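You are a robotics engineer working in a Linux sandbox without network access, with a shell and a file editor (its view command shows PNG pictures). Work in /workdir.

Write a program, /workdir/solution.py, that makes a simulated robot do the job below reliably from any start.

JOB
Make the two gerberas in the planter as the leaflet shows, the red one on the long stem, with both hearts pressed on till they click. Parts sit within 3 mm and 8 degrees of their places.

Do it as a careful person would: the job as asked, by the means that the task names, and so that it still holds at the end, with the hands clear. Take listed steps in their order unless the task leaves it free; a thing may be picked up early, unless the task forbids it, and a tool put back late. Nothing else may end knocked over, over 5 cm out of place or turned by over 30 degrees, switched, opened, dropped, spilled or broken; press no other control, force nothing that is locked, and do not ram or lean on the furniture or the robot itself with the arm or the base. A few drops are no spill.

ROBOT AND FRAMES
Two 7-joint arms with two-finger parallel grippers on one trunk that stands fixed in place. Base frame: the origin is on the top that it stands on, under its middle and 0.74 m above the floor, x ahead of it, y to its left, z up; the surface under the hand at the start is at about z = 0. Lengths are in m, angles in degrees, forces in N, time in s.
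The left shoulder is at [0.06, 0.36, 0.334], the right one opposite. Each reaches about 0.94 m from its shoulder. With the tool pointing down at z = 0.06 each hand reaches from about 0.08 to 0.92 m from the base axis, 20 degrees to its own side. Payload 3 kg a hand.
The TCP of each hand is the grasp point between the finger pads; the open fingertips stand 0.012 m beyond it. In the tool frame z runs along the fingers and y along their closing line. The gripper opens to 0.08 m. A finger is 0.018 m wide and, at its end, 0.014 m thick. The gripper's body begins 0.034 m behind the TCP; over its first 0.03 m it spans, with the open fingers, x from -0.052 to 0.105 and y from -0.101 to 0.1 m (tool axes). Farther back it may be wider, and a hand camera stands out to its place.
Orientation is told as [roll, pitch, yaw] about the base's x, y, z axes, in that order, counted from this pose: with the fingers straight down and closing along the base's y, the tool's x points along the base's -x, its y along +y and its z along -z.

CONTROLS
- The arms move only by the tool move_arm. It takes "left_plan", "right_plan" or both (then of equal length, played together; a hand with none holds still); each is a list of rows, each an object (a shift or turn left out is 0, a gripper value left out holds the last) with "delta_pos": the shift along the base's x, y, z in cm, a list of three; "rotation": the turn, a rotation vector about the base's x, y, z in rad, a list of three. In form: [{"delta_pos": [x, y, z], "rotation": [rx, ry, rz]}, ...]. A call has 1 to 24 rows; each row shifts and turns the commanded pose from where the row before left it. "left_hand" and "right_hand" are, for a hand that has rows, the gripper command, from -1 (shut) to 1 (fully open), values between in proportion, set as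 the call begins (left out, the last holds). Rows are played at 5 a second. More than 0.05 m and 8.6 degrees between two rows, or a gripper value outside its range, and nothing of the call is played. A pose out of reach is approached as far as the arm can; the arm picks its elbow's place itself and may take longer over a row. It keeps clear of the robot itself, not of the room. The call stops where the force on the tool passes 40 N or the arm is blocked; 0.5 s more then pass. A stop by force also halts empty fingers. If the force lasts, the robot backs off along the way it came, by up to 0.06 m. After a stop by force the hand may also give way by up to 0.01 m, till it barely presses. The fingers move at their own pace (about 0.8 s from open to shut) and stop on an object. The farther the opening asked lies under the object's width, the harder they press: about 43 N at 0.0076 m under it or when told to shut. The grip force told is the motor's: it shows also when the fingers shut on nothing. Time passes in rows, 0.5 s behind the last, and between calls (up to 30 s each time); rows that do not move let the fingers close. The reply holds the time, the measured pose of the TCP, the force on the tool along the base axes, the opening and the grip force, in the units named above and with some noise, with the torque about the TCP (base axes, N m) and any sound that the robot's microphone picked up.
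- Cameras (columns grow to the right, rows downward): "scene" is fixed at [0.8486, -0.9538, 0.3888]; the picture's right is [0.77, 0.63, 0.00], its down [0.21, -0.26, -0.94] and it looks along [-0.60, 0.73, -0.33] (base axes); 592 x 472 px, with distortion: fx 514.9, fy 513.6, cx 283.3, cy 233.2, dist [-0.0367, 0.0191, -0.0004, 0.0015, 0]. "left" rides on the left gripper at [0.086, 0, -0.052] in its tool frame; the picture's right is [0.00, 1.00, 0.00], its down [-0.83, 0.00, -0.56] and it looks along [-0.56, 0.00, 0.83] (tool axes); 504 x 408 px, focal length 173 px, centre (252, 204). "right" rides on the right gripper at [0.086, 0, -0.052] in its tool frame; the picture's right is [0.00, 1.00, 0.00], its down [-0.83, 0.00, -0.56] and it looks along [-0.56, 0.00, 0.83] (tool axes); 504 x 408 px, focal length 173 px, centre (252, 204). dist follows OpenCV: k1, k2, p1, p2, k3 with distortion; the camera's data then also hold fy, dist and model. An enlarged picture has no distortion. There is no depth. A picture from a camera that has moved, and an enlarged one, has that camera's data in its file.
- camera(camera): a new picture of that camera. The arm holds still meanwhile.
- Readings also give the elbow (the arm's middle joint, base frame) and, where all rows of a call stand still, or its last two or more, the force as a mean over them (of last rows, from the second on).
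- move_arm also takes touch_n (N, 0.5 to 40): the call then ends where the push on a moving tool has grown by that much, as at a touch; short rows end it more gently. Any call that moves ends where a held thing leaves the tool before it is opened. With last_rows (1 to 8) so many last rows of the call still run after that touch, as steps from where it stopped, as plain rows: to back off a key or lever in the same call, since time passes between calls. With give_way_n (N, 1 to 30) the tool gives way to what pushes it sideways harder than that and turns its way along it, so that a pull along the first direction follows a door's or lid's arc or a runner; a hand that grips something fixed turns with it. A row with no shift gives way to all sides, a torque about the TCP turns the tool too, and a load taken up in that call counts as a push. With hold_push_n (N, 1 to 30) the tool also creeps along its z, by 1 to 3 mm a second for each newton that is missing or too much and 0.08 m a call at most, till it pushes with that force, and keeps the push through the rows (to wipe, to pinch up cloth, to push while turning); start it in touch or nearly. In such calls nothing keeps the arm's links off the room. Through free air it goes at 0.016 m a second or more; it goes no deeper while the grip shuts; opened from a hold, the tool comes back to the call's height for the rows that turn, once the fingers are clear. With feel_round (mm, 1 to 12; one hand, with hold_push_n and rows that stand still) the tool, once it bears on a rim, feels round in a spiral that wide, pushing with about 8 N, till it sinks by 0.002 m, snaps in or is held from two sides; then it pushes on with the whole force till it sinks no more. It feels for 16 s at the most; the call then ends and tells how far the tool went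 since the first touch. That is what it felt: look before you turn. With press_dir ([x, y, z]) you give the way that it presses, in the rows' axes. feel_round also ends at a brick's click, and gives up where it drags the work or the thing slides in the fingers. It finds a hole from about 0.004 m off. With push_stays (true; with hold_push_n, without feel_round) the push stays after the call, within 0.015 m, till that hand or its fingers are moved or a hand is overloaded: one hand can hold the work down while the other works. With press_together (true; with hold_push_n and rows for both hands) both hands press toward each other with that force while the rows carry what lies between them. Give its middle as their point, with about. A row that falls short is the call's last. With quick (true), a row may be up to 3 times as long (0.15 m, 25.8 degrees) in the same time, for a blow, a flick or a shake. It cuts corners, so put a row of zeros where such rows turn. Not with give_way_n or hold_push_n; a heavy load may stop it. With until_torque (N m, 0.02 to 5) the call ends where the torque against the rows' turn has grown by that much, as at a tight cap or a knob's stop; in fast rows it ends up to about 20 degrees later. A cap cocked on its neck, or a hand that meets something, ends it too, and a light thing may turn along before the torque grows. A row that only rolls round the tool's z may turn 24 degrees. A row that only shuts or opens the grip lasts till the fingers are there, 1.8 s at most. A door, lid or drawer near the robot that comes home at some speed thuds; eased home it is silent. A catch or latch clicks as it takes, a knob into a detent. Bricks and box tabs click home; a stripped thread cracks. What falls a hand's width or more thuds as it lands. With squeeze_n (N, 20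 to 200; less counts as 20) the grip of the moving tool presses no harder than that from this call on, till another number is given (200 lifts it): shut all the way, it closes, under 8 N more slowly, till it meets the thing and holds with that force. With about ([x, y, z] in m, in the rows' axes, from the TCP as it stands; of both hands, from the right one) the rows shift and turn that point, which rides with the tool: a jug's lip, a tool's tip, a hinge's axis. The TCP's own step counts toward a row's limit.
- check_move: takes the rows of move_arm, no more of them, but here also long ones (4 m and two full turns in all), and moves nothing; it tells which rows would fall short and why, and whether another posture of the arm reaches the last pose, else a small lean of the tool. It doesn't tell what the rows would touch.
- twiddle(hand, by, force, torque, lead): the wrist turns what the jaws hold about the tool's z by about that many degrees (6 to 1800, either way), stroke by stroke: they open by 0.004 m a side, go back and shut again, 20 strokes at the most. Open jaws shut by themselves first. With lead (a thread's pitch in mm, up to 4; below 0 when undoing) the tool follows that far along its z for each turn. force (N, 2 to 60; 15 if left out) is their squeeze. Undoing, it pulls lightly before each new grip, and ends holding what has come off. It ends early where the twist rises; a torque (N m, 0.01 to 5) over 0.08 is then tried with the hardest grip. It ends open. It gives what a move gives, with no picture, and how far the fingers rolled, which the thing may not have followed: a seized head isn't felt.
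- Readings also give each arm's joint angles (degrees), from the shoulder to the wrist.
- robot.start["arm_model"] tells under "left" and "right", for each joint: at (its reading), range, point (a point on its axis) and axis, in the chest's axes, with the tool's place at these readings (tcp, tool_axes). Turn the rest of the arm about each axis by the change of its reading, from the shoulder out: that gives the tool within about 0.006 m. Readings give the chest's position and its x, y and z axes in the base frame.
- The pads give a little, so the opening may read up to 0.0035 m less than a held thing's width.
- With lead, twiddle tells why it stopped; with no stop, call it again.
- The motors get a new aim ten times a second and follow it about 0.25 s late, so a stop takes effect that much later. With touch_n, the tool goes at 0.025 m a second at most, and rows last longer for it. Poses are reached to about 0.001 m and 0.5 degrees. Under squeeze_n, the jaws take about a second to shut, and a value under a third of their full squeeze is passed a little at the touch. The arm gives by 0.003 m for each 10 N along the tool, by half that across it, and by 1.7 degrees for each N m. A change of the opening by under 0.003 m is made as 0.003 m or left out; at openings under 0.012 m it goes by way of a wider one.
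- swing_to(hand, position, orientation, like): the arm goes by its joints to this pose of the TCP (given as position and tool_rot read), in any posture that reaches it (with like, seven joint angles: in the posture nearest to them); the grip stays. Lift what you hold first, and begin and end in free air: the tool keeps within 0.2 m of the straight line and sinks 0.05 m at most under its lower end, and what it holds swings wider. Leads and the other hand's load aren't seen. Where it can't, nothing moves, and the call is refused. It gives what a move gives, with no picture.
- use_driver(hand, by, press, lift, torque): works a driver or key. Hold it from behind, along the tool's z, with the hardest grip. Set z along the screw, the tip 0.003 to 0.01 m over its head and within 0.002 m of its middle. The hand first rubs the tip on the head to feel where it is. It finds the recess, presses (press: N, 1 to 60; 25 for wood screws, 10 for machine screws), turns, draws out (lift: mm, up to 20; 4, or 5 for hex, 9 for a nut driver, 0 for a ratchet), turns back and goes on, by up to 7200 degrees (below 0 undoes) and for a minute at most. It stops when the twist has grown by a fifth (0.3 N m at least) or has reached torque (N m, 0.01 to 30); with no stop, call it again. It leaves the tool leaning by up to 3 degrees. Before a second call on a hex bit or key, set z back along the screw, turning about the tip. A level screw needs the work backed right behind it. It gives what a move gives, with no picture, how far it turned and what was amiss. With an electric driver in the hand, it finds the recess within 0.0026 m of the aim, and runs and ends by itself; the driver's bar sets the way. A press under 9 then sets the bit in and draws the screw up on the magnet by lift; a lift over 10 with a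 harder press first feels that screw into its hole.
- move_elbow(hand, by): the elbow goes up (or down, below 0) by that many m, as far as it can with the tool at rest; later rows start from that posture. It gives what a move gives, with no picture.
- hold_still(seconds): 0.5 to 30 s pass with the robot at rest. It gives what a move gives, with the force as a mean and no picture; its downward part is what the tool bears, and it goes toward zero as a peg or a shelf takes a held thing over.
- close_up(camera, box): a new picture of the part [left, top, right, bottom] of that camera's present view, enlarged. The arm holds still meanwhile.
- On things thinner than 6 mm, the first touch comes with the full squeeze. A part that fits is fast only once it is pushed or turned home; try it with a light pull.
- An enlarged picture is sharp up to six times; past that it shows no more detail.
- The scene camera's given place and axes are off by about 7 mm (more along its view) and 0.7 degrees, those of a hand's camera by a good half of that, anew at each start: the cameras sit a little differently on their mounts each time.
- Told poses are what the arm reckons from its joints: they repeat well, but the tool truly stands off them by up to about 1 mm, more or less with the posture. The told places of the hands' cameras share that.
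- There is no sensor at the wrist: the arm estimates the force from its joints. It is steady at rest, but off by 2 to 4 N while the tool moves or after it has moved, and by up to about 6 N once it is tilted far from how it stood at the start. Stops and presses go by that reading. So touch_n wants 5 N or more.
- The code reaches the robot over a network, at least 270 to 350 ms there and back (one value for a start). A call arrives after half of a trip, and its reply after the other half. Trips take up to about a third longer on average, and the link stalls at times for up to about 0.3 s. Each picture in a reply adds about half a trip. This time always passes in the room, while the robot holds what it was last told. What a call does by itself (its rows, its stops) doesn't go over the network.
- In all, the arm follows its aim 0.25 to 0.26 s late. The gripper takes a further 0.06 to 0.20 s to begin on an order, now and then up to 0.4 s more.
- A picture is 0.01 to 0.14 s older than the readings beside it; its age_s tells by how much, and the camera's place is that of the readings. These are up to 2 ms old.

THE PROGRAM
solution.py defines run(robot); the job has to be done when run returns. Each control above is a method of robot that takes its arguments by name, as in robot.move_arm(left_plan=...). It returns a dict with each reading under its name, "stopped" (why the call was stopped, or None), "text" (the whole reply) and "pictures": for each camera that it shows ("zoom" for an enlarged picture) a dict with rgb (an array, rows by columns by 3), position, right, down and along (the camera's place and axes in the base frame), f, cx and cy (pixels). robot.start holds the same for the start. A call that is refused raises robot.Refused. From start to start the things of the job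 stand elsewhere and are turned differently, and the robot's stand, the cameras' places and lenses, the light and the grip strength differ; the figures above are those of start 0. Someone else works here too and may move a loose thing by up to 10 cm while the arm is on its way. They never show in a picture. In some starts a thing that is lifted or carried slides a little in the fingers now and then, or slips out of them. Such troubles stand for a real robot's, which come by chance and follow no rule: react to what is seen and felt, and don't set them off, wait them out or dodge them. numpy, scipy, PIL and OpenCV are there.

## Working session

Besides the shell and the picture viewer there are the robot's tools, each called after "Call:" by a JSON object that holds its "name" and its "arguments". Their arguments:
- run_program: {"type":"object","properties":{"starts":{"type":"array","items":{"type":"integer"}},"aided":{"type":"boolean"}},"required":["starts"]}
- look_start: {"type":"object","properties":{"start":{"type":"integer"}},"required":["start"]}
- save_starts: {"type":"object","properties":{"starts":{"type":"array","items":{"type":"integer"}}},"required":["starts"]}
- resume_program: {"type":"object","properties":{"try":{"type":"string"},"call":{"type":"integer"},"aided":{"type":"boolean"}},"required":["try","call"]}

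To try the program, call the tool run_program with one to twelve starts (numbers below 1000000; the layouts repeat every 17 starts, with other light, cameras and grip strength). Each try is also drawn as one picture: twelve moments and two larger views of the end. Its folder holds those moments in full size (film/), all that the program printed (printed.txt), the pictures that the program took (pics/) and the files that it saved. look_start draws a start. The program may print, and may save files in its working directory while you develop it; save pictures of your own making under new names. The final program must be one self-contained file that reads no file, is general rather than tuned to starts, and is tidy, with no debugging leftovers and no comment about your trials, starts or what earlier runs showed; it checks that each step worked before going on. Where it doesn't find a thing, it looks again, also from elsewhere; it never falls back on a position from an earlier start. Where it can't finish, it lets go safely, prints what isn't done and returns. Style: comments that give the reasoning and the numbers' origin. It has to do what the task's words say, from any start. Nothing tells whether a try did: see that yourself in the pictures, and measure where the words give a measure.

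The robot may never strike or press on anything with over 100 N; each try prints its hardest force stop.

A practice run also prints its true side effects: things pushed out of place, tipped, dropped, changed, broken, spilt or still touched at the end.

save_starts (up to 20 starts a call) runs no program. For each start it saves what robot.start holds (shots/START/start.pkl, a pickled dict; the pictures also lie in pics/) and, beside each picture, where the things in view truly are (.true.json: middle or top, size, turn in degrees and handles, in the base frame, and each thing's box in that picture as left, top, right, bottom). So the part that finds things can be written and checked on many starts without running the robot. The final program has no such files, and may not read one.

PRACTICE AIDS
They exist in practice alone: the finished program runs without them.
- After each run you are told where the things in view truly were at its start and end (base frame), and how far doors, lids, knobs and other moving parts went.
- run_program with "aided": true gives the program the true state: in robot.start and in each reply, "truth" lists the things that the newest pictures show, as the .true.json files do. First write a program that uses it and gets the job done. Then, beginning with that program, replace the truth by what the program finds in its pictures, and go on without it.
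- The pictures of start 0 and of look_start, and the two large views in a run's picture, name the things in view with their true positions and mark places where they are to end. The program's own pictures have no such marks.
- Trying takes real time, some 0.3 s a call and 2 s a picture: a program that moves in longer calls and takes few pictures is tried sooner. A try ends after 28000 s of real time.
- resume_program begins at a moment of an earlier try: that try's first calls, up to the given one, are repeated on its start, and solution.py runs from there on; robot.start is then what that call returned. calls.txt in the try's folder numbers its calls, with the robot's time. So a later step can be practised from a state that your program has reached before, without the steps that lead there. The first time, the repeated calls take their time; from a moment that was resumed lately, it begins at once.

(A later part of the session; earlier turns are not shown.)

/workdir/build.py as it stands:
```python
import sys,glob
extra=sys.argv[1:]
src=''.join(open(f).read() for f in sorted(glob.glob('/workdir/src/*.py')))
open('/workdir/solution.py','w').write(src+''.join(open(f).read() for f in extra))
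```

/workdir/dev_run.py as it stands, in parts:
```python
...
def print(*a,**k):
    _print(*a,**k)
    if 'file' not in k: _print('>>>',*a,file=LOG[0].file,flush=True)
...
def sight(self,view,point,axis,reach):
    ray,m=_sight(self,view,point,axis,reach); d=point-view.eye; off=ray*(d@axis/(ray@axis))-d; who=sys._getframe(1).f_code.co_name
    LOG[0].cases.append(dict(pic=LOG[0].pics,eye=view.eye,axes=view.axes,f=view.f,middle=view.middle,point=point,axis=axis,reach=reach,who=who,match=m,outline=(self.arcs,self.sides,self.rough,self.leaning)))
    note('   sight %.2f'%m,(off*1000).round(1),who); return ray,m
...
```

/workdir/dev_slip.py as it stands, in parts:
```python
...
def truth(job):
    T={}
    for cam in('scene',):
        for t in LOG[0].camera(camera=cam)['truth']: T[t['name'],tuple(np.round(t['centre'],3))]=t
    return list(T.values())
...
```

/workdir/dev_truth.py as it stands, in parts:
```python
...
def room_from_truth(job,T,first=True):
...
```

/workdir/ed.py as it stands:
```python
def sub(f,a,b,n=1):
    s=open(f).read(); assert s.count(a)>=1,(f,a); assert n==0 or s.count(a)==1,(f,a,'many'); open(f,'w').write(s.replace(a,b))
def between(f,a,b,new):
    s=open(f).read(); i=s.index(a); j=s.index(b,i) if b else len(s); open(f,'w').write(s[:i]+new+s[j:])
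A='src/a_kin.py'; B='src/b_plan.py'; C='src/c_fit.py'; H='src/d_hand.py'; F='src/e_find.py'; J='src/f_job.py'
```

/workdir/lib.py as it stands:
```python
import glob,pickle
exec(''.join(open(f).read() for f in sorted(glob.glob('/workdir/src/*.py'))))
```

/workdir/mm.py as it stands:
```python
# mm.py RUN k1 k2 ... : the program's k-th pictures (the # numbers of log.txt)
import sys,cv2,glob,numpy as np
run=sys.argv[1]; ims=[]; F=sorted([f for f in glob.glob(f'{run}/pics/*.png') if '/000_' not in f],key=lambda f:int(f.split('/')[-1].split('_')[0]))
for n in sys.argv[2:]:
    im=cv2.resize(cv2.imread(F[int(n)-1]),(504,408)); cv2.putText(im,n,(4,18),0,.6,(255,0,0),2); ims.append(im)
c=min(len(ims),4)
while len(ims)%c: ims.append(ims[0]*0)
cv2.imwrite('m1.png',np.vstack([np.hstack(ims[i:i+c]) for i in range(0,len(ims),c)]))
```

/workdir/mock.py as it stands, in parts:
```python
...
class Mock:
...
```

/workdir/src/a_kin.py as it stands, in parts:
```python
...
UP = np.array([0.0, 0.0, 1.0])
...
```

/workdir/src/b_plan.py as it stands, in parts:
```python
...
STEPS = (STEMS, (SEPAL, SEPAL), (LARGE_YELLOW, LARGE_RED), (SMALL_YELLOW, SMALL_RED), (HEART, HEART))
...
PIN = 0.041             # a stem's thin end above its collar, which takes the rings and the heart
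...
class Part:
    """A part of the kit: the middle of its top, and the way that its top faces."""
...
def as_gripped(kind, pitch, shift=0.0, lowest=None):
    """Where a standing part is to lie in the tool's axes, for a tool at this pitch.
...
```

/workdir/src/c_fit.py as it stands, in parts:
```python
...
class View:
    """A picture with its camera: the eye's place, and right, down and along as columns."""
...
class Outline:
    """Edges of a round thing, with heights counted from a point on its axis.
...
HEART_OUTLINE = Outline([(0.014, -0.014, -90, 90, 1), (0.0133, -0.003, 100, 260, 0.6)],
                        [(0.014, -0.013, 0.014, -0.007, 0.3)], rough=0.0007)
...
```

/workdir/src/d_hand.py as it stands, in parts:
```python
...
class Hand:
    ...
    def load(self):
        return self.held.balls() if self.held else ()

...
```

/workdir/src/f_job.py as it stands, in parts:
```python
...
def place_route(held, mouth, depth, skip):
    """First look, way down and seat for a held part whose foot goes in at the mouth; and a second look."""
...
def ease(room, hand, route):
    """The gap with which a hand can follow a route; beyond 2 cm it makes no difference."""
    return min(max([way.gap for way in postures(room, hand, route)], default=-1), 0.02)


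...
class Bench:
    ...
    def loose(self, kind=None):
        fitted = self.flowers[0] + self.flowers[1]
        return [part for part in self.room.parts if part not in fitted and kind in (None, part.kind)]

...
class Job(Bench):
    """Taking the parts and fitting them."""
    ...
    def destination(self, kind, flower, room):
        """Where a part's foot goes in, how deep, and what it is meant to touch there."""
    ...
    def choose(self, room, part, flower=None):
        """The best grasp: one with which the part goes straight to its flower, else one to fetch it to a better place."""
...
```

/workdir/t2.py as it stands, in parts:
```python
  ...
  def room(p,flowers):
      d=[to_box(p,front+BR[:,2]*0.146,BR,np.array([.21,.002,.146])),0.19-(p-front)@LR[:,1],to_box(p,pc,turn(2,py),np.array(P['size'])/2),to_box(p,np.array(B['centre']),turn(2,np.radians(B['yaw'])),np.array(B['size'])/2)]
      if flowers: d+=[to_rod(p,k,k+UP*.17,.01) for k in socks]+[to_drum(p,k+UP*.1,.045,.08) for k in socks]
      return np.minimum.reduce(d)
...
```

```bash
cd /workdir && PYTHONPATH=. python3 -c "
from ed import *
sub(J,'0, max(hand.opening, width)','0, hand.opening')" && cat > w9.py <<'EOF'
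from mock import *
for n in map(int,sys.argv[1:]):
    j=Job(Mock(n)); room_from_truth(j,truth(n)); out=[]
    for k,step in enumerate(STEPS):
        for f,kind in enumerate(step):
            part,g=max([(p,j.choose(j.room,p,f)) for p in j.loose(kind)],key=lambda o:o[1].worth+.1*o[1].direct)
            pl=max(ease(j.room,h,place_route(as_gripped(kind,p),*j.destination(kind,f,j.room))) for h in j.hands for p in (0,.25,.5))
            out.append('%s%s%.0f/%.0f'%(g.hand.name[0],'' if g.direct else '*',1000*g.worth,1000*pl))
            j.room.parts.remove(part); mouth,depth,_=j.destination(kind,f,j.room); q=Part(kind,mouth+(kind.height-depth)*UP); j.flowers[f].append(q); j.room.parts.append(q)
    print(n,' '.join(out),flush=True)
EOF
(timeout 570 python3 w9.py 0 1 2 3 4 5 6 7 8 > o1.txt 2>&1 &  timeout 570 python3 w9.py 9 10 11 12 13 14 15 16 > o2.txt 2>&1; wait); cat o1.txt o2.txt; grep -n "REFUSED\|trace<" runs/033_start123/log.txt | cut -c1-220
```

```text
0 l20/20 l20/20 l20/20 r18/20 l18/20 l20/20 l*17/20 r18/20 l20/20 l18/20
1 l20/20 l20/20 l20/20 l20/20 l18/20 l20/20 l18/20 l20/20 l18/20 r10/20
2 l20/20 l20/20 l20/20 r20/20 l20/20 r*15/20 l20/20 l20/20 l18/20 l16/20
3 l20/20 l20/20 r16/20 r20/20 l20/20 r20/20 l17/20 l20/20 l20/20 l16/20
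4 l20/20 l20/20 l18/20 r17/20 l20/20 l20/20 l20/20 l20/20 r17/20 l*17/20
5 l20/20 l20/20 l15/20 l*15/20 l17/20 l20/20 r*17/20 r18/20 l20/20 r*-2/20
6 l20/20 r20/20 l20/20 r20/20 l20/20 l18/20 r20/20 r20/20 l20/20 l-1000/20
7 l20/20 l20/20 l18/20 l20/20 r*20/20 l20/20 l18/20 r18/20 l18/20 r18/20
8 l20/20 l20/20 l20/20 r20/20 l20/20 l20/20 l20/20 r20/20 r18/20 r16/20
9 l20/20 l20/20 l20/20 l20/20 r*20/20 l20/20 l16/20 r20/20 l20/20 r*17/20
10 l20/20 l20/20 r20/20 r20/20 l20/20 l20/20 r20/20 l*19/20 l20/20 r20/20
11 l20/20 l20/20 l20/20 r16/20 r16/20 l20/20 r16/20 l20/20 l20/20 r16/20
12 l20/20 r20/20 l20/20 r20/20 l20/20 r20/20 l20/20 l16/20 l20/20 r20/20
13 l20/20 l20/20 r18/20 r20/20 l20/20 l20/20 l20/20 r20/20 r18/20 l13/20
14 l20/20 l20/20 l20/20 r20/20 l18/20 l20/20 r*16/20 r20/20 l18/20 r20/20
15 l20/20 l20/20 l20/20 r18/20 l17/20 l20/20 r*20/20 l20/20 l20/20 r20/20
16 l20/20 r20/20 r20/20 r18/20 l20/20 r16/20 l20/20 r16/20 l20/20 l14/20
170:REFUSED swing_to it found no way there; nothing moved left [0.346 0.39  0.117] [ 57. -59. -86. 169. -80.  61. -21.]
171:131 310s check_move left trace<swing<follow  
172:132 314s move_arm left trace<swing<follow t=223.0 [0.3459,0.3895,0.1165] [-0.2,-0.1,-65.2] F[-0.8,-1.5,0.8] w=0.0334 q=[44,-26,-67,172,-54,30,-36]  
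174:REFUSED swing_to it found no way there; nothing moved left [0.346 0.39  0.117] [ 57. -59. -86. 169. -80.  61. -61.]
175:134 317s check_move left trace<swing<follow  
176:135 321s move_arm left trace<swing<follow t=229.9 [0.3466,0.3914,0.1172] [0.3,-0.1,-104.7] F[-0.7,-2.5,2.0] w=0.0334 q=[44,-27,-68,172,-55,30,-75]  
178:REFUSED swing_to it found no way there; nothing moved left [0.346 0.391 0.126] [ 50. -43. -77. 171. -68.  46.  -0.]
179:137 323s check_move left trace<swing<follow  
180:138 327s move_arm left trace<swing<follow t=236.8 [0.3466,0.3902,0.1258] [-0.4,-0.6,-37.9] F[0.1,-3.3,-0.7] w=0.0334 q=[33,-24,-53,174,-43,28,-16]  
181:REFUSED swing_to it found no way there; nothing moved left [0.346 0.39  0.117] [ 57. -59. -86. 169. -80.  61.  74.]
182:139 328s check_move left trace<swing<follow  
183:140 332s move_arm left trace<swing<follow t=243.2 [0.3471,0.3906,0.1172] [0.1,0.1,30.0] F[0.1,-2.0,2.1] w=0.0334 q=[32,-20,-52,174,-40,24,50]  
300:REFUSED swing_to it found no way there; nothing moved left [0.291 0.405 0.107] [ 46. -61. -94. 167. -54.  64.  75.]
301:235 511s check_move left trace<swing<follow  
302:236 516s move_arm left trace<swing<follow t=408.4 [0.2909,0.4038,0.1073] [0.3,28.5,60.4] F[0.8,0.0,2.5] w=0.0313 q=[45,-39,-86,169,-34,49,61]  
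```

```bash
cd /workdir && python3 build.py dev_truth.py dev_log.py dev_run.py && python3 -c "import solution"
```

```text
(no output)
```

Call:
{"name": "run_program", "arguments": {"starts": [126,127,128,129,130,131,132,133,134,135]}}

```text
start 126: the program ran to its end; ended at 705 s after 440 calls; force stops 0; side effects: none; picture: runs/034_start126/film.png
truly, at the start (base frame, m): stick planter middle [0.263, -0.295, 0.026], turned -112.0 degrees; long green stem middle [0.337, -0.077, 0.083], turned 38.0 degrees; green sepal ring middle [0.306, 0.066, 0.006], turned 151.0 degrees; large red petal ring middle [0.24, -0.014, 0.006], turned 130.0 degrees; small red petal ring middle [0.397, -0.421, 0.006], turned 133.0 degrees; short green stem middle [0.398, -0.156, 0.066], turned 38.0 degrees; green sepal ring middle [0.442, -0.046, 0.006], turned 179.0 degrees; large yellow petal ring middle [0.537, -0.53, 0.006], turned -95.0 degrees; small yellow petal ring middle [0.136, -0.108, 0.006], turned 18.0 degrees; brown flower heart middle [0.116, 0.115, 0.007], turned 91.0 degrees; brown flower heart middle [0.462, -0.262, 0.007], turned 121.0 degrees; leaflet middle [0.556, 0.079, 0.133], turned -48.0 degrees; stem block middle [0.368, -0.117, 0.015], turned -52.0 degrees
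truly, at the end (base frame, m): stick planter middle [0.263, -0.295, 0.026], turned -112.0 degrees; long green stem middle [0.285, -0.241, 0.103], turned 27.0 degrees; green sepal ring middle [0.242, -0.348, 0.116], turned -45.0 degrees; large red petal ring middle [0.285, -0.241, 0.162], turned 126.0 degrees; small red petal ring middle [0.285, -0.241, 0.173], turned 169.0 degrees; short green stem middle [0.242, -0.349, 0.086], turned -73.0 degrees; green sepal ring middle [0.285, -0.241, 0.151], turned 169.0 degrees; large yellow petal ring middle [0.242, -0.348, 0.127], turned -129.0 degrees; small yellow petal ring middle [0.242, -0.348, 0.138], turned 58.0 degrees; brown flower heart middle [0.285, -0.241, 0.186], turned 101.0 degrees; brown flower heart middle [0.242, -0.349, 0.151], turned 151.0 degrees
Both gerberas are made.

start 127: the program ran to its end; ended at 677 s after 442 calls; force stops 0; side effects: none; picture: runs/034_start127/film.png
truly, at the start (base frame, m): stick planter middle [0.317, -0.227, 0.026], turned 45.0 degrees; long green stem middle [0.4, -0.045, 0.083], turned 50.0 degrees; green sepal ring middle [0.139, -0.195, 0.006], turned -92.0 degrees; large red petal ring middle [0.296, 0.036, 0.006], turned -151.0 degrees; small red petal ring middle [0.458, -0.387, 0.006], turned -110.0 degrees; short green stem middle [0.477, -0.109, 0.066], turned 50.0 degrees; green sepal ring middle [0.601, -0.375, 0.006], turned -179.0 degrees; large yellow petal ring middle [0.516, -0.24, 0.006], turned -161.0 degrees; small yellow petal ring middle [0.231, -0.127, 0.006], turned -33.0 degrees; brown flower heart middle [0.095, 0.066, 0.007], turned -94.0 degrees; brown flower heart middle [0.411, -0.557, 0.007], turned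 90.0 degrees; leaflet middle [0.577, 0.069, 0.133], turned -47.0 degrees; stem block middle [0.439, -0.077, 0.015], turned -40.0 degrees
truly, at the end (base frame, m): stick planter middle [0.317, -0.227, 0.026], turned 45.0 degrees; long green stem middle [0.358, -0.186, 0.103], turned 39.0 degrees; green sepal ring middle [0.276, -0.267, 0.116], turned -111.0 degrees; large red petal ring middle [0.358, -0.186, 0.162], turned -152.0 degrees; small red petal ring middle [0.358, -0.186, 0.173], turned -137.0 degrees; short green stem middle [0.276, -0.267, 0.086], turned 40.0 degrees; green sepal ring middle [0.359, -0.186, 0.151], turned -144.0 degrees; large yellow petal ring middle [0.276, -0.267, 0.127], turned -161.0 degrees; small yellow petal ring middle [0.276, -0.268, 0.138], turned -78.0 degrees; brown flower heart middle [0.359, -0.186, 0.186], turned -155.0 degrees; brown flower heart middle [0.276, -0.267, 0.151], turned 126.0 degrees
the small red ring is not where it was
Both gerberas are made.

start 128: the program ran to its end; ended at 794 s after 496 calls; force stops 0; side effects: none; picture: runs/034_start128/film.png
truly, at the start (base frame, m): stick planter middle [0.251, -0.226, 0.026], turned -147.0 degrees; long green stem middle [0.341, -0.059, 0.083], turned 44.0 degrees; green sepal ring middle [0.1, -0.148, 0.006], turned -98.0 degrees; large red petal ring middle [0.168, -0.008, 0.006], turned -157.0 degrees; small red petal ring middle [0.557, -0.326, 0.006], turned 162.0 degrees; short green stem middle [0.411, -0.13, 0.066], turned 44.0 degrees; green sepal ring middle [0.421, -0.338, 0.006], turned -118.0 degrees; large yellow petal ring middle [0.338, -0.453, 0.006], turned 177.0 degrees; small yellow petal ring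 middle [0.166, 0.197, 0.006], turned -171.0 degrees; brown flower heart middle [0.258, 0.054, 0.007], turned -92.0 degrees; brown flower heart middle [0.325, -0.293, 0.007], turned 93.0 degrees; leaflet middle [0.511, 0.052, 0.133], turned -38.0 degrees; stem block middle [0.376, -0.094, 0.015], turned -46.0 degrees
truly, at the end (base frame, m): stick planter middle [0.251, -0.226, 0.026], turned -147.0 degrees; long green stem middle [0.3, -0.195, 0.103], turned 34.0 degrees; green sepal ring middle [0.203, -0.257, 0.116], turned 179.0 degrees; large red petal ring middle [0.3, -0.195, 0.162], turned -138.0 degrees; small red petal ring middle [0.3, -0.195, 0.173], turned -120.0 degrees; short green stem middle [0.203, -0.257, 0.086], turned 20.0 degrees; green sepal ring middle [0.3, -0.195, 0.151], turned -134.0 degrees; large yellow petal ring middle [0.203, -0.257, 0.127], turned -26.0 degrees; small yellow petal ring middle [0.203, -0.257, 0.138], turned 99.0 degrees; brown flower heart middle [0.203, -0.257, 0.151], turned 144.0 degrees; brown flower heart middle [0.3, -0.195, 0.186], turned -126.0 degrees
the fingers missed the heart
Both gerberas are made.

start 129: the program ran to its end; ended at 766 s after 485 calls; force stops 0; side effects: none; picture: runs/034_start129/film.png
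truly, at the start (base frame, m): stick planter middle [0.326, -0.204, 0.026], turned -47.0 degrees; long green stem middle [0.365, -0.058, 0.083], turned 58.0 degrees; green sepal ring middle [0.131, 0.061, 0.006], turned -116.0 degrees; large red petal ring middle [0.3, 0.072, 0.006], turned 66.0 degrees; small red petal ring middle [0.255, -0.277, 0.006], turned 146.0 degrees; short green stem middle [0.45, -0.111, 0.066], turned 58.0 degrees; green sepal ring middle [0.495, -0.502, 0.006], turned 28.0 degrees; large yellow petal ring middle [0.534, -0.184, 0.006], turned -36.0 degrees; small yellow petal ring middle [0.187, 0.168, 0.006], turned 171.0 degrees; brown flower heart middle [0.153, -0.067, 0.007], turned -14.0 degrees; brown flower heart middle [0.645, -0.406, 0.007], turned -35.0 degrees; leaflet middle [0.627, 0.021, 0.133], turned -43.0 degrees; stem block middle [0.408, -0.084, 0.015], turned -32.0 degrees
truly, at the end (base frame, m): stick planter middle [0.326, -0.204, 0.026], turned -47.0 degrees; long green stem middle [0.287, -0.162, 0.103], turned 109.0 degrees; green sepal ring middle [0.366, -0.246, 0.116], turned 171.0 degrees; large red petal ring middle [0.287, -0.162, 0.162], turned 111.0 degrees; small red petal ring middle [0.286, -0.162, 0.173], turned 7.0 degrees; short green stem middle [0.366, -0.246, 0.086], turned 57.0 degrees; green sepal ring middle [0.287, -0.162, 0.151], turned 97.0 degrees; large yellow petal ring middle [0.366, -0.246, 0.127], turned -38.0 degrees; small yellow petal ring middle [0.366, -0.247, 0.138], turned 152.0 degrees; brown flower heart middle [0.366, -0.246, 0.151], turned -27.0 degrees; brown flower heart middle [0.287, -0.162, 0.186], turned 41.0 degrees
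the sepal ring is not where it was
the sepal ring has slipped out of the fingers
Both gerberas are made.

start 130: the program ran to its end; ended at 1685 s after 931 calls; force stops 0; side effects: none; picture: runs/034_start130/film.png
truly, at the start (base frame, m): stick planter middle [0.248, -0.26, 0.026], turned 121.0 degrees; long green stem middle [0.34, -0.107, 0.083], turned 56.0 degrees; green sepal ring middle [0.13, -0.074, 0.006], turned -73.0 degrees; large red petal ring middle [0.19, 0.042, 0.006], turned 139.0 degrees; small red petal ring middle [0.54, -0.18, 0.006], turned 129.0 degrees; short green stem middle [0.423, -0.163, 0.066], turned 56.0 degrees; green sepal ring middle [0.564, -0.347, 0.006], turned -102.0 degrees; large yellow petal ring middle [0.589, -0.496, 0.006], turned 49.0 degrees; small yellow petal ring middle [0.056, 0.12, 0.006], turned 38.0 degrees; brown flower heart middle [0.346, 0.064, 0.007], turned 22.0 degrees; brown flower heart middle [0.5, -0.42, 0.007], turned 4.0 degrees; leaflet middle [0.602, 0.016, 0.133], turned -48.0 degrees; stem block middle [0.381, -0.135, 0.015], turned -34.0 degrees
truly, at the end (base frame, m): stick planter middle [0.248, -0.26, 0.026], turned 121.0 degrees; long green stem middle [0.218, -0.21, 0.103], turned 61.0 degrees; green sepal ring middle [0.277, -0.31, 0.116], turned 172.0 degrees; large red petal ring middle [0.218, -0.21, 0.162], turned 164.0 degrees; small red petal ring middle [0.218, -0.21, 0.173], turned 99.0 degrees; short green stem middle [0.277, -0.31, 0.086], turned -14.0 degrees; green sepal ring middle [0.218, -0.21, 0.151], turned -96.0 degrees; large yellow petal ring middle [0.278, -0.31, 0.127], turned 105.0 degrees; small yellow petal ring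 middle [0.278, -0.31, 0.138], turned -27.0 degrees; brown flower heart middle [0.346, 0.064, 0.007], turned 22.0 degrees; brown flower heart middle [0.5, -0.42, 0.007], turned 4.0 degrees
the large yellow ring is not where it was
two views of the stem's tip disagree
the small red ring is not on its seat
the small red ring was not found
the small red ring was not found
the small red ring was not found
the small red ring could not be fitted
Not done: the yellow flower lacks its heart; the red flower lacks its small red ring, heart

start 131: the program ran to its end; ended at 663 s after 431 calls; force stops 0; side effects: none; picture: runs/034_start131/film.png
truly, at the start (base frame, m): stick planter middle [0.257, 0.232, 0.026], turned -7.0 degrees; long green stem middle [0.475, 0.077, 0.083], turned -61.0 degrees; green sepal ring middle [0.66, 0.385, 0.006], turned -51.0 degrees; large red petal ring middle [0.432, 0.302, 0.006], turned -59.0 degrees; small red petal ring middle [0.068, -0.095, 0.006], turned -115.0 degrees; short green stem middle [0.388, 0.028, 0.066], turned -61.0 degrees; green sepal ring middle [0.084, 0.144, 0.006], turned -155.0 degrees; large yellow petal ring middle [0.273, -0.023, 0.006], turned -122.0 degrees; small yellow petal ring middle [0.571, 0.267, 0.006], turned -120.0 degrees; brown flower heart middle [0.493, 0.187, 0.007], turned -145.0 degrees; brown flower heart middle [0.139, 0.083, 0.007], turned -12.0 degrees; leaflet middle [0.597, -0.041, 0.133], turned -133.0 degrees; stem block middle [0.432, 0.053, 0.015], turned -151.0 degrees
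truly, at the end (base frame, m): stick planter middle [0.257, 0.232, 0.026], turned -7.0 degrees; long green stem middle [0.199, 0.239, 0.103], turned 146.0 degrees; green sepal ring middle [0.199, 0.239, 0.151], turned 84.0 degrees; large red petal ring middle [0.199, 0.239, 0.162], turned -44.0 degrees; small red petal ring middle [0.199, 0.238, 0.173], turned -165.0 degrees; short green stem middle [0.314, 0.226, 0.086], turned -45.0 degrees; green sepal ring middle [0.315, 0.226, 0.116], turned -145.0 degrees; large yellow petal ring middle [0.314, 0.226, 0.127], turned -81.0 degrees; small yellow petal ring middle [0.315, 0.226, 0.138], turned -170.0 degrees; brown flower heart middle [0.314, 0.226, 0.151], turned -99.0 degrees; brown flower heart middle [0.199, 0.239, 0.186], turned -92.0 degrees
Both gerberas are made.

start 132: the program ran to its end; ended at 674 s after 433 calls; force stops 0; side effects: none; picture: runs/034_start132/film.png
truly, at the start (base frame, m): stick planter middle [0.316, -0.239, 0.026], turned 93.0 degrees; long green stem middle [0.382, -0.064, 0.083], turned 45.0 degrees; green sepal ring middle [0.154, 0.183, 0.006], turned -92.0 degrees; large red petal ring middle [0.214, 0.014, 0.006], turned -130.0 degrees; small red petal ring middle [0.659, -0.292, 0.006], turned -69.0 degrees; short green stem middle [0.454, -0.134, 0.066], turned 45.0 degrees; green sepal ring middle [0.556, -0.428, 0.006], turned 85.0 degrees; large yellow petal ring middle [0.562, -0.207, 0.006], turned 43.0 degrees; small yellow petal ring middle [0.106, -0.188, 0.006], turned 68.0 degrees; brown flower heart middle [0.074, -0.073, 0.007], turned 117.0 degrees; brown flower heart middle [0.423, -0.416, 0.007], turned 99.0 degrees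; leaflet middle [0.61, 0.043, 0.133], turned -46.0 degrees; stem block middle [0.418, -0.099, 0.015], turned -45.0 degrees
truly, at the end (base frame, m): stick planter middle [0.316, -0.239, 0.026], turned 93.0 degrees; long green stem middle [0.313, -0.18, 0.103], turned 36.0 degrees; green sepal ring middle [0.318, -0.297, 0.116], turned -107.0 degrees; large red petal ring middle [0.313, -0.181, 0.162], turned -135.0 degrees; small red petal ring middle [0.314, -0.18, 0.173], turned -69.0 degrees; short green stem middle [0.318, -0.297, 0.086], turned 30.0 degrees; green sepal ring middle [0.314, -0.18, 0.151], turned 99.0 degrees; large yellow petal ring middle [0.318, -0.297, 0.127], turned -10.0 degrees; small yellow petal ring middle [0.318, -0.297, 0.138], turned 79.0 degrees; brown flower heart middle [0.314, -0.18, 0.186], turned -147.0 degrees; brown flower heart middle [0.318, -0.297, 0.151], turned 155.0 degrees
Both gerberas are made.

start 133: the program ran to its end; ended at 799 s after 476 calls; force stops 0; side effects: none; picture: runs/034_start133/film.png
truly, at the start (base frame, m): stick planter middle [0.244, -0.203, 0.026], turned 37.0 degrees; long green stem middle [0.391, -0.02, 0.083], turned 29.0 degrees; green sepal ring middle [0.171, -0.039, 0.006], turned -104.0 degrees; large red petal ring middle [0.307, 0.05, 0.006], turned 143.0 degrees; small red petal ring middle [0.706, -0.363, 0.006], turned 23.0 degrees; short green stem middle [0.439, -0.108, 0.066], turned 29.0 degrees; green sepal ring middle [0.386, -0.402, 0.006], turned 109.0 degrees; large yellow petal ring middle [0.541, -0.319, 0.006], turned 16.0 degrees; small yellow petal ring middle [0.297, 0.208, 0.006], turned 47.0 degrees; brown flower heart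 middle [0.169, 0.103, 0.007], turned 119.0 degrees; brown flower heart middle [0.552, -0.443, 0.007], turned -90.0 degrees; leaflet middle [0.568, 0.06, 0.133], turned -41.0 degrees; stem block middle [0.415, -0.064, 0.015], turned -61.0 degrees
truly, at the end (base frame, m): stick planter middle [0.244, -0.203, 0.026], turned 37.0 degrees; long green stem middle [0.29, -0.168, 0.103], turned 14.0 degrees; green sepal ring middle [0.198, -0.238, 0.116], turned -134.0 degrees; large red petal ring middle [0.29, -0.168, 0.162], turned 119.0 degrees; small red petal ring middle [0.29, -0.168, 0.173], turned 113.0 degrees; short green stem middle [0.198, -0.238, 0.086], turned 129.0 degrees; green sepal ring middle [0.29, -0.168, 0.151], turned -156.0 degrees; large yellow petal ring middle [0.198, -0.238, 0.127], turned 150.0 degrees; small yellow petal ring middle [0.198, -0.238, 0.138], turned 166.0 degrees; brown flower heart middle [0.198, -0.238, 0.151], turned 149.0 degrees; brown flower heart middle [0.29, -0.168, 0.186], turned 5.0 degrees
the large yellow ring has slipped out of the fingers
Both gerberas are made.

start 134: the program ran to its end; ended at 655 s after 419 calls; force stops 0; side effects: none; picture: runs/034_start134/film.png
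truly, at the start (base frame, m): stick planter middle [0.237, -0.229, 0.026], turned 56.0 degrees; long green stem middle [0.382, -0.03, 0.083], turned 22.0 degrees; green sepal ring middle [0.104, -0.133, 0.006], turned -164.0 degrees; large red petal ring middle [0.228, 0.045, 0.006], turned -57.0 degrees; small red petal ring middle [0.411, -0.342, 0.006], turned -141.0 degrees; short green stem middle [0.419, -0.123, 0.066], turned 22.0 degrees; green sepal ring middle [0.408, -0.481, 0.006], turned 47.0 degrees; large yellow petal ring middle [0.564, -0.205, 0.006], turned -101.0 degrees; small yellow petal ring middle [0.093, 0.103, 0.006], turned -38.0 degrees; brown flower heart middle [0.156, -0.009, 0.007], turned -106.0 degrees; brown flower heart middle [0.536, -0.528, 0.007], turned 20.0 degrees; leaflet middle [0.598, 0.021, 0.133], turned -44.0 degrees; stem block middle [0.4, -0.077, 0.015], turned -68.0 degrees; pen pot middle [0.981, -0.288, 0.049], turned -31.0 degrees
truly, at the end (base frame, m): stick planter middle [0.237, -0.229, 0.026], turned 56.0 degrees; long green stem middle [0.269, -0.181, 0.103], turned 4.0 degrees; green sepal ring middle [0.204, -0.277, 0.116], turned 120.0 degrees; large red petal ring middle [0.269, -0.181, 0.162], turned -46.0 degrees; small red petal ring middle [0.269, -0.181, 0.173], turned -154.0 degrees; short green stem middle [0.204, -0.277, 0.086], turned -74.0 degrees; green sepal ring middle [0.269, -0.181, 0.151], turned 108.0 degrees; large yellow petal ring middle [0.204, -0.277, 0.127], turned -141.0 degrees; small yellow petal ring middle [0.204, -0.277, 0.138], turned 136.0 degrees; brown flower heart middle [0.204, -0.277, 0.151], turned -62.0 degrees; brown flower heart middle [0.269, -0.181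, 0.186], turned 80.0 degrees
Both gerberas are made.

start 135: the program ran to its end; ended at 617 s after 399 calls; force stops 0; side effects: none; picture: runs/034_start135/film.png
truly, at the start (base frame, m): stick planter middle [0.281, 0.282, 0.026], turned 141.0 degrees; long green stem middle [0.398, 0.118, 0.083], turned -45.0 degrees; green sepal ring middle [0.166, 0.209, 0.006], turned 74.0 degrees; large red petal ring middle [0.379, 0.356, 0.006], turned 54.0 degrees; small red petal ring middle [0.201, -0.199, 0.006], turned -91.0 degrees; short green stem middle [0.327, 0.047, 0.066], turned -45.0 degrees; green sepal ring middle [0.06, 0.149, 0.006], turned -134.0 degrees; large yellow petal ring middle [0.17, 0.037, 0.006], turned 44.0 degrees; small yellow petal ring middle [0.54, 0.311, 0.006], turned 87.0 degrees; brown flower heart middle [0.447, 0.251, 0.007], turned -11.0 degrees; brown flower heart middle [0.091, -0.064, 0.007], turned 136.0 degrees; leaflet middle [0.59, 0.002, 0.133], turned -141.0 degrees; stem block middle [0.362, 0.083, 0.015], turned -135.0 degrees
truly, at the end (base frame, m): stick planter middle [0.281, 0.282, 0.026], turned 141.0 degrees; long green stem middle [0.236, 0.319, 0.103], turned 115.0 degrees; green sepal ring middle [0.326, 0.245, 0.116], turned 94.0 degrees; large red petal ring middle [0.236, 0.319, 0.162], turned 50.0 degrees; small red petal ring middle [0.236, 0.319, 0.173], turned 19.0 degrees; short green stem middle [0.326, 0.245, 0.086], turned -65.0 degrees; green sepal ring middle [0.236, 0.319, 0.151], turned -100.0 degrees; large yellow petal ring middle [0.325, 0.245, 0.127], turned 79.0 degrees; small yellow petal ring middle [0.326, 0.245, 0.138], turned 11.0 degrees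; brown flower heart middle [0.326, 0.245, 0.151], turned 58.0 degrees; brown flower heart middle [0.236, 0.319, 0.186], turned 150.0 degrees
Both gerberas are made.
```

```bash
cd /workdir; python3 lg.py runs/034_start130 | cut -c1-900; grep -n "disagree\|not on its seat" runs/034_start130/log.txt; grep -h -B1 -A0 "sits$" runs/03[34]*/log.txt | grep sight | awk '{print $2}' | paste - - | awk '{print $2-$1, $1, $2}' | sort -n | head -12
```

```text
034_start130: 60 short stem; ok; 96 long stem; ok; 126 sepal; ok; 160 sepal; ok; 191 large yellow; 199 the large yellow ring is not where it was; S2.02; 226 large yellow; ok; 254 large red; ok; 288 small yellow; 315 two views of the stem's tip disagree; ok; 343 small red; ok; 375 the small red ring is not on its seat; S0.29; S0.98; S0.96; S0.32; S0.26; S0.18; S0.17; S0.14; S0.15; S0.23; S0.00; S0.17; 555 the small red ring was not found; S0.00; S0.25; S0.17; S0.28; S0.25; S0.20; S0.98; S1.06; S0.33; S0.17; 750 the small red ring was not found; S0.19; S0.29; S0.27; S0.19; S0.00; S1.04; S0.92; S0.16; S0.00; S0.36; S0.00; S0.17; 929 the small red ring was not found; 929 the small red ring could not be fitted; 931 Not done: the yellow flower lacks its heart; the red flower lacks its small red ring, heart
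413:>>> two views of the stem's tip disagree
494:>>> the small red ring is not on its seat
-0.17 0.81 0.64
-0.14 0.69 0.55
-0.09 0.73 0.64
-0.07 0.82 0.75
-0.06 0.87 0.81
-0.05 0.55 0.50
-0.05 0.78 0.73
-0.02 0.89 0.87
-0.01 0.67 0.66
0.01 0.69 0.70
0.01 0.85 0.86
0.02 0.57 0.59
```

```bash
cd /workdir && sed -n '398,414p;476,495p' runs/034_start130/log.txt | sed 's/ q=.*//' | cut -c1-170; grep -h -B1 "sight.*sits$" runs/03[34]*/log.txt | grep -v '^--' | awk '/close_up/{p=$NF; n=0} /sight/{a[n++]=$2; if(n==2) print a[1]-a[0], a[0], a[1], p}' | sort -n | head -12
```

```text
305 639s close_up right look_at<sighted<close_on #110  
   sight 0.84 [-0.5 -0.1  0. ] sighted
306 641s move_arm right grip<close_on<pick t=486.2 [0.0581,0.121,0.0198] [0.0,29.0,24.9] F[2.2,3.7,1.6] w=0.0176
307 642s close_up right look_at<sighted<close_on #111  
   sight 0.80 [-0.6 -0.1  0. ] sighted
308 645s move_arm right go<pick<pick t=488.5 [0.102,0.1408,0.108] [0.0,29.0,24.9] F[2.2,2.9,4.0] w=0.0176
309 649s swing_to right swing<follow<travel t=491.0 [0.3363,-0.1047,0.1678] [-16.1,23.1,6.0] F[1.2,2.8,2.2] w=0.0176
310 653s swing_to right swing<follow<travel t=493.7 [0.3194,-0.314,0.2608] [-0.1,28.6,-5.0] F[1.7,3.5,2.3] w=0.0176
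311 653s check_move right can_go<approach<thread  
312 655s close_up right look_at<measure<thread #112  
   sight 0.78 [-0.7 -1.8  0. ] measure
313 656s check_move right can_go<measure<thread  
314 661s move_arm right go<measure<thread t=498.4 [0.3223,-0.3123,0.1993] [-0.1,28.6,-5.0] F[1.6,0.6,3.0] w=0.0176
315 663s close_up right look_at<measure<thread #113  
   sight 0.80 [1.  1.5 0. ] measure
>>> two views of the stem's tip disagree
316 666s swing_to left swing<follow<take_stock t=500.4 [0.3325,0.1306,0.7669] [0.1,0.2,-40.0] F[0.8,-1.0,0.2] w=0.0306
364 763s check_move left can_go<measure<thread  
365 769s move_arm left go<measure<thread t=575.8 [0.2797,-0.2155,0.2328] [-0.1,0.2,-4.7] F[-0.3,-0.8,0.2] w=0.0176
366 770s close_up left look_at<measure<thread #131  
   sight 0.69 [ 0.9 -0.2  0. ] measure
367 772s move_arm left go<thread<place t=578.1 [0.2173,-0.2108,0.2322] [0.0,0.6,-5.2] F[0.8,0.7,0.2] w=0.0176
368 773s close_up left look_at<sighted<remeasure #132  
   sight 0.89 [ 0. -0. -0.] sighted
SLIDE [ 0. -0. -0.] [0. 0. 0.]
369 775s move_arm left go<settle<lower t=579.7 [0.2189,-0.2099,0.2042] [0.1,0.6,-5.2] F[-0.9,-1.7,0.9] w=0.0176
370 776s move_arm left go<settle<lower t=580.8 [0.2178,-0.2103,0.2042] [0.1,0.6,-5.2] F[-0.3,-1.8,1.3] w=0.0176
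371 781s move_arm left push<lower<lower t=584.6 [0.2177,-0.2108,0.183] [-0.1,0.5,-5.2] F[0.9,-0.4,2.1] w=0.0176
SHORT small red ring 0.4 calls 3 off [-0.5 -0.7]
372 785s move_arm left go<thread<place t=585.7 [0.2183,-0.2096,0.1831] [-0.1,0.5,-5.2] F[-0.5,-0.5,0.9] w=0.0176
373 787s move_arm left grip<let_go<place t=587.0 [0.2183,-0.2096,0.183] [-0.1,0.5,-5.2] F[-0.2,-0.4,0.3] w=0.0306
374 788s move_arm left go<rise<place t=588.7 [0.2187,-0.2093,0.2729] [-0.2,0.5,-5.2] F[0.4,0.0,-1.1] w=0.0306
375 789s close_up left look_at<sits<place #133  
   sight 0.55 [ 1.1 -0.   0. ] sits
   sight 0.50 [ 0.3 -0.1  0. ] sits
>>> the small red ring is not on its seat
376 791s swing_to left swing<follow<withdraw t=591.8 [0.3933,-0.0395,0.2999] [0.2,0.0,19.4] F[0.4,-1.2,0.2] w=0.0306
-0.14 0.69 0.55 #69
-0.05 0.55 0.50 #133
0.02 0.57 0.59 #108
0.02 0.58 0.60 #108
0.03 0.57 0.60 #121
0.03 0.58 0.61 #99
0.03 0.59 0.62 #92
0.03 0.59 0.62 #99
0.03 0.61 0.64 #107
0.04 0.52 0.56 #117
0.04 0.55 0.59 #100
0.04 0.55 0.59 #178
```

```bash
cd /workdir && cat > x2.py <<'EOF'
from lib import *
import sys
def pics(run): return sorted([f for f in glob.glob(f'{run}/pics/*.png') if '/000_' not in f],key=lambda f:int(f.split('/')[-1].split('_')[0]))
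def mkview(F,c): return View(dict(rgb=cv2.imread(F[c['pic']-1])[...,::-1].copy(),f=c['f'],cx=c['middle'][0]+.5,cy=c['middle'][1]+.5),c['eye'],c['axes'])
def cases(pattern='runs/03[34]*'):
    for run in sorted(glob.glob(pattern)):
        C=[c for c in pickle.load(open(run+'/cases.pkl','rb')) if c['who']=='sits']; F=pics(run); by={}
        for c in C: by.setdefault(c['pic'],[]).append(c)
        for p,cs in by.items():
            last=cs[-1]; arcs=last['outline'][0]
            n=4 if len(arcs)==2 else int(round((arcs[-1][1]+PIN)/.011))
            yield run[5:],p,mkview(F,last),cs[0]['point'],n
if __name__=='__main__':
  R=[]
  for run,p,v,tip,n in cases():
    if n==4:
        R.append((run,p,n,HEART_OUTLINE.sight(v,tip+.006*UP,UP,.005)[1],0)); continue
    def top(k):
        if k==4: return HEART_OUTLINE.sight(v,tip+.006*UP,UP,.005)[1]
        return Outline([(0.009,0,0,360,1)]).sight(v,tip+(k*.011-PIN)*UP,UP,.003)[1]
    R.append((run,p,n,top(n) if n else 1,top(n+1)))
  for n in range(5):
    r=[x for x in R if x[2]==n]; print(n,len(r),'pos low',[(round(x[3],2),x[0][-3:],x[1]) for x in sorted(r,key=lambda x:x[3])[:4]],'neg high',[(round(x[4],2),x[0][-3:],x[1]) for x in sorted(r,key=lambda x:-x[4])[:4]])
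EOF
time python3 x2.py; python3 mm.py runs/034_start130 133 112 113 131
```

```text
0 32 pos low [(1, '120', 43), (1, '120', 56), (1, '121', 44), (1, '121', 57)] neg high [(np.float64(0.32), '135', 43), (np.float64(0.25), '129', 77), (np.float64(0.24), '123', 44), (np.float64(0.23), '128', 42)]
1 33 pos low [(np.float64(0.2), '123', 69), (np.float64(0.36), '135', 70), (np.float64(0.37), '130', 71), (np.float64(0.37), '128', 62)] neg high [(np.float64(0.53), '122', 65), (np.float64(0.49), '130', 71), (np.float64(0.46), '123', 93), (np.float64(0.34), '124', 65)]
2 32 pos low [(np.float64(0.4), '134', 87), (np.float64(0.4), '126', 92), (np.float64(0.42), '131', 92), (np.float64(0.42), '123', 101)] neg high [(np.float64(0.72), '130', 99), (np.float64(0.63), '134', 79), (np.float64(0.27), '125', 136), (np.float64(0.22), '121', 91)]
3 32 pos low [(np.float64(0.41), '127', 123), (np.float64(0.44), '130', 133), (np.float64(0.46), '122', 106), (np.float64(0.47), '121', 106)] neg high [(np.float64(0.42), '131', 108), (np.float64(0.4), '120', 102), (np.float64(0.39), '122', 106), (np.float64(0.39), '131', 100)]
4 28 pos low [(np.float64(0.58), '135', 118), (np.float64(0.63), '127', 139), (np.float64(0.69), '124', 198), (np.float64(0.7), '126', 124)] neg high [(0, '121', 154), (0, '121', 203), (0, '122', 114), (0, '122', 121)]
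real	0m9.656s
user	0m9.074s
sys	0m0.672s
```

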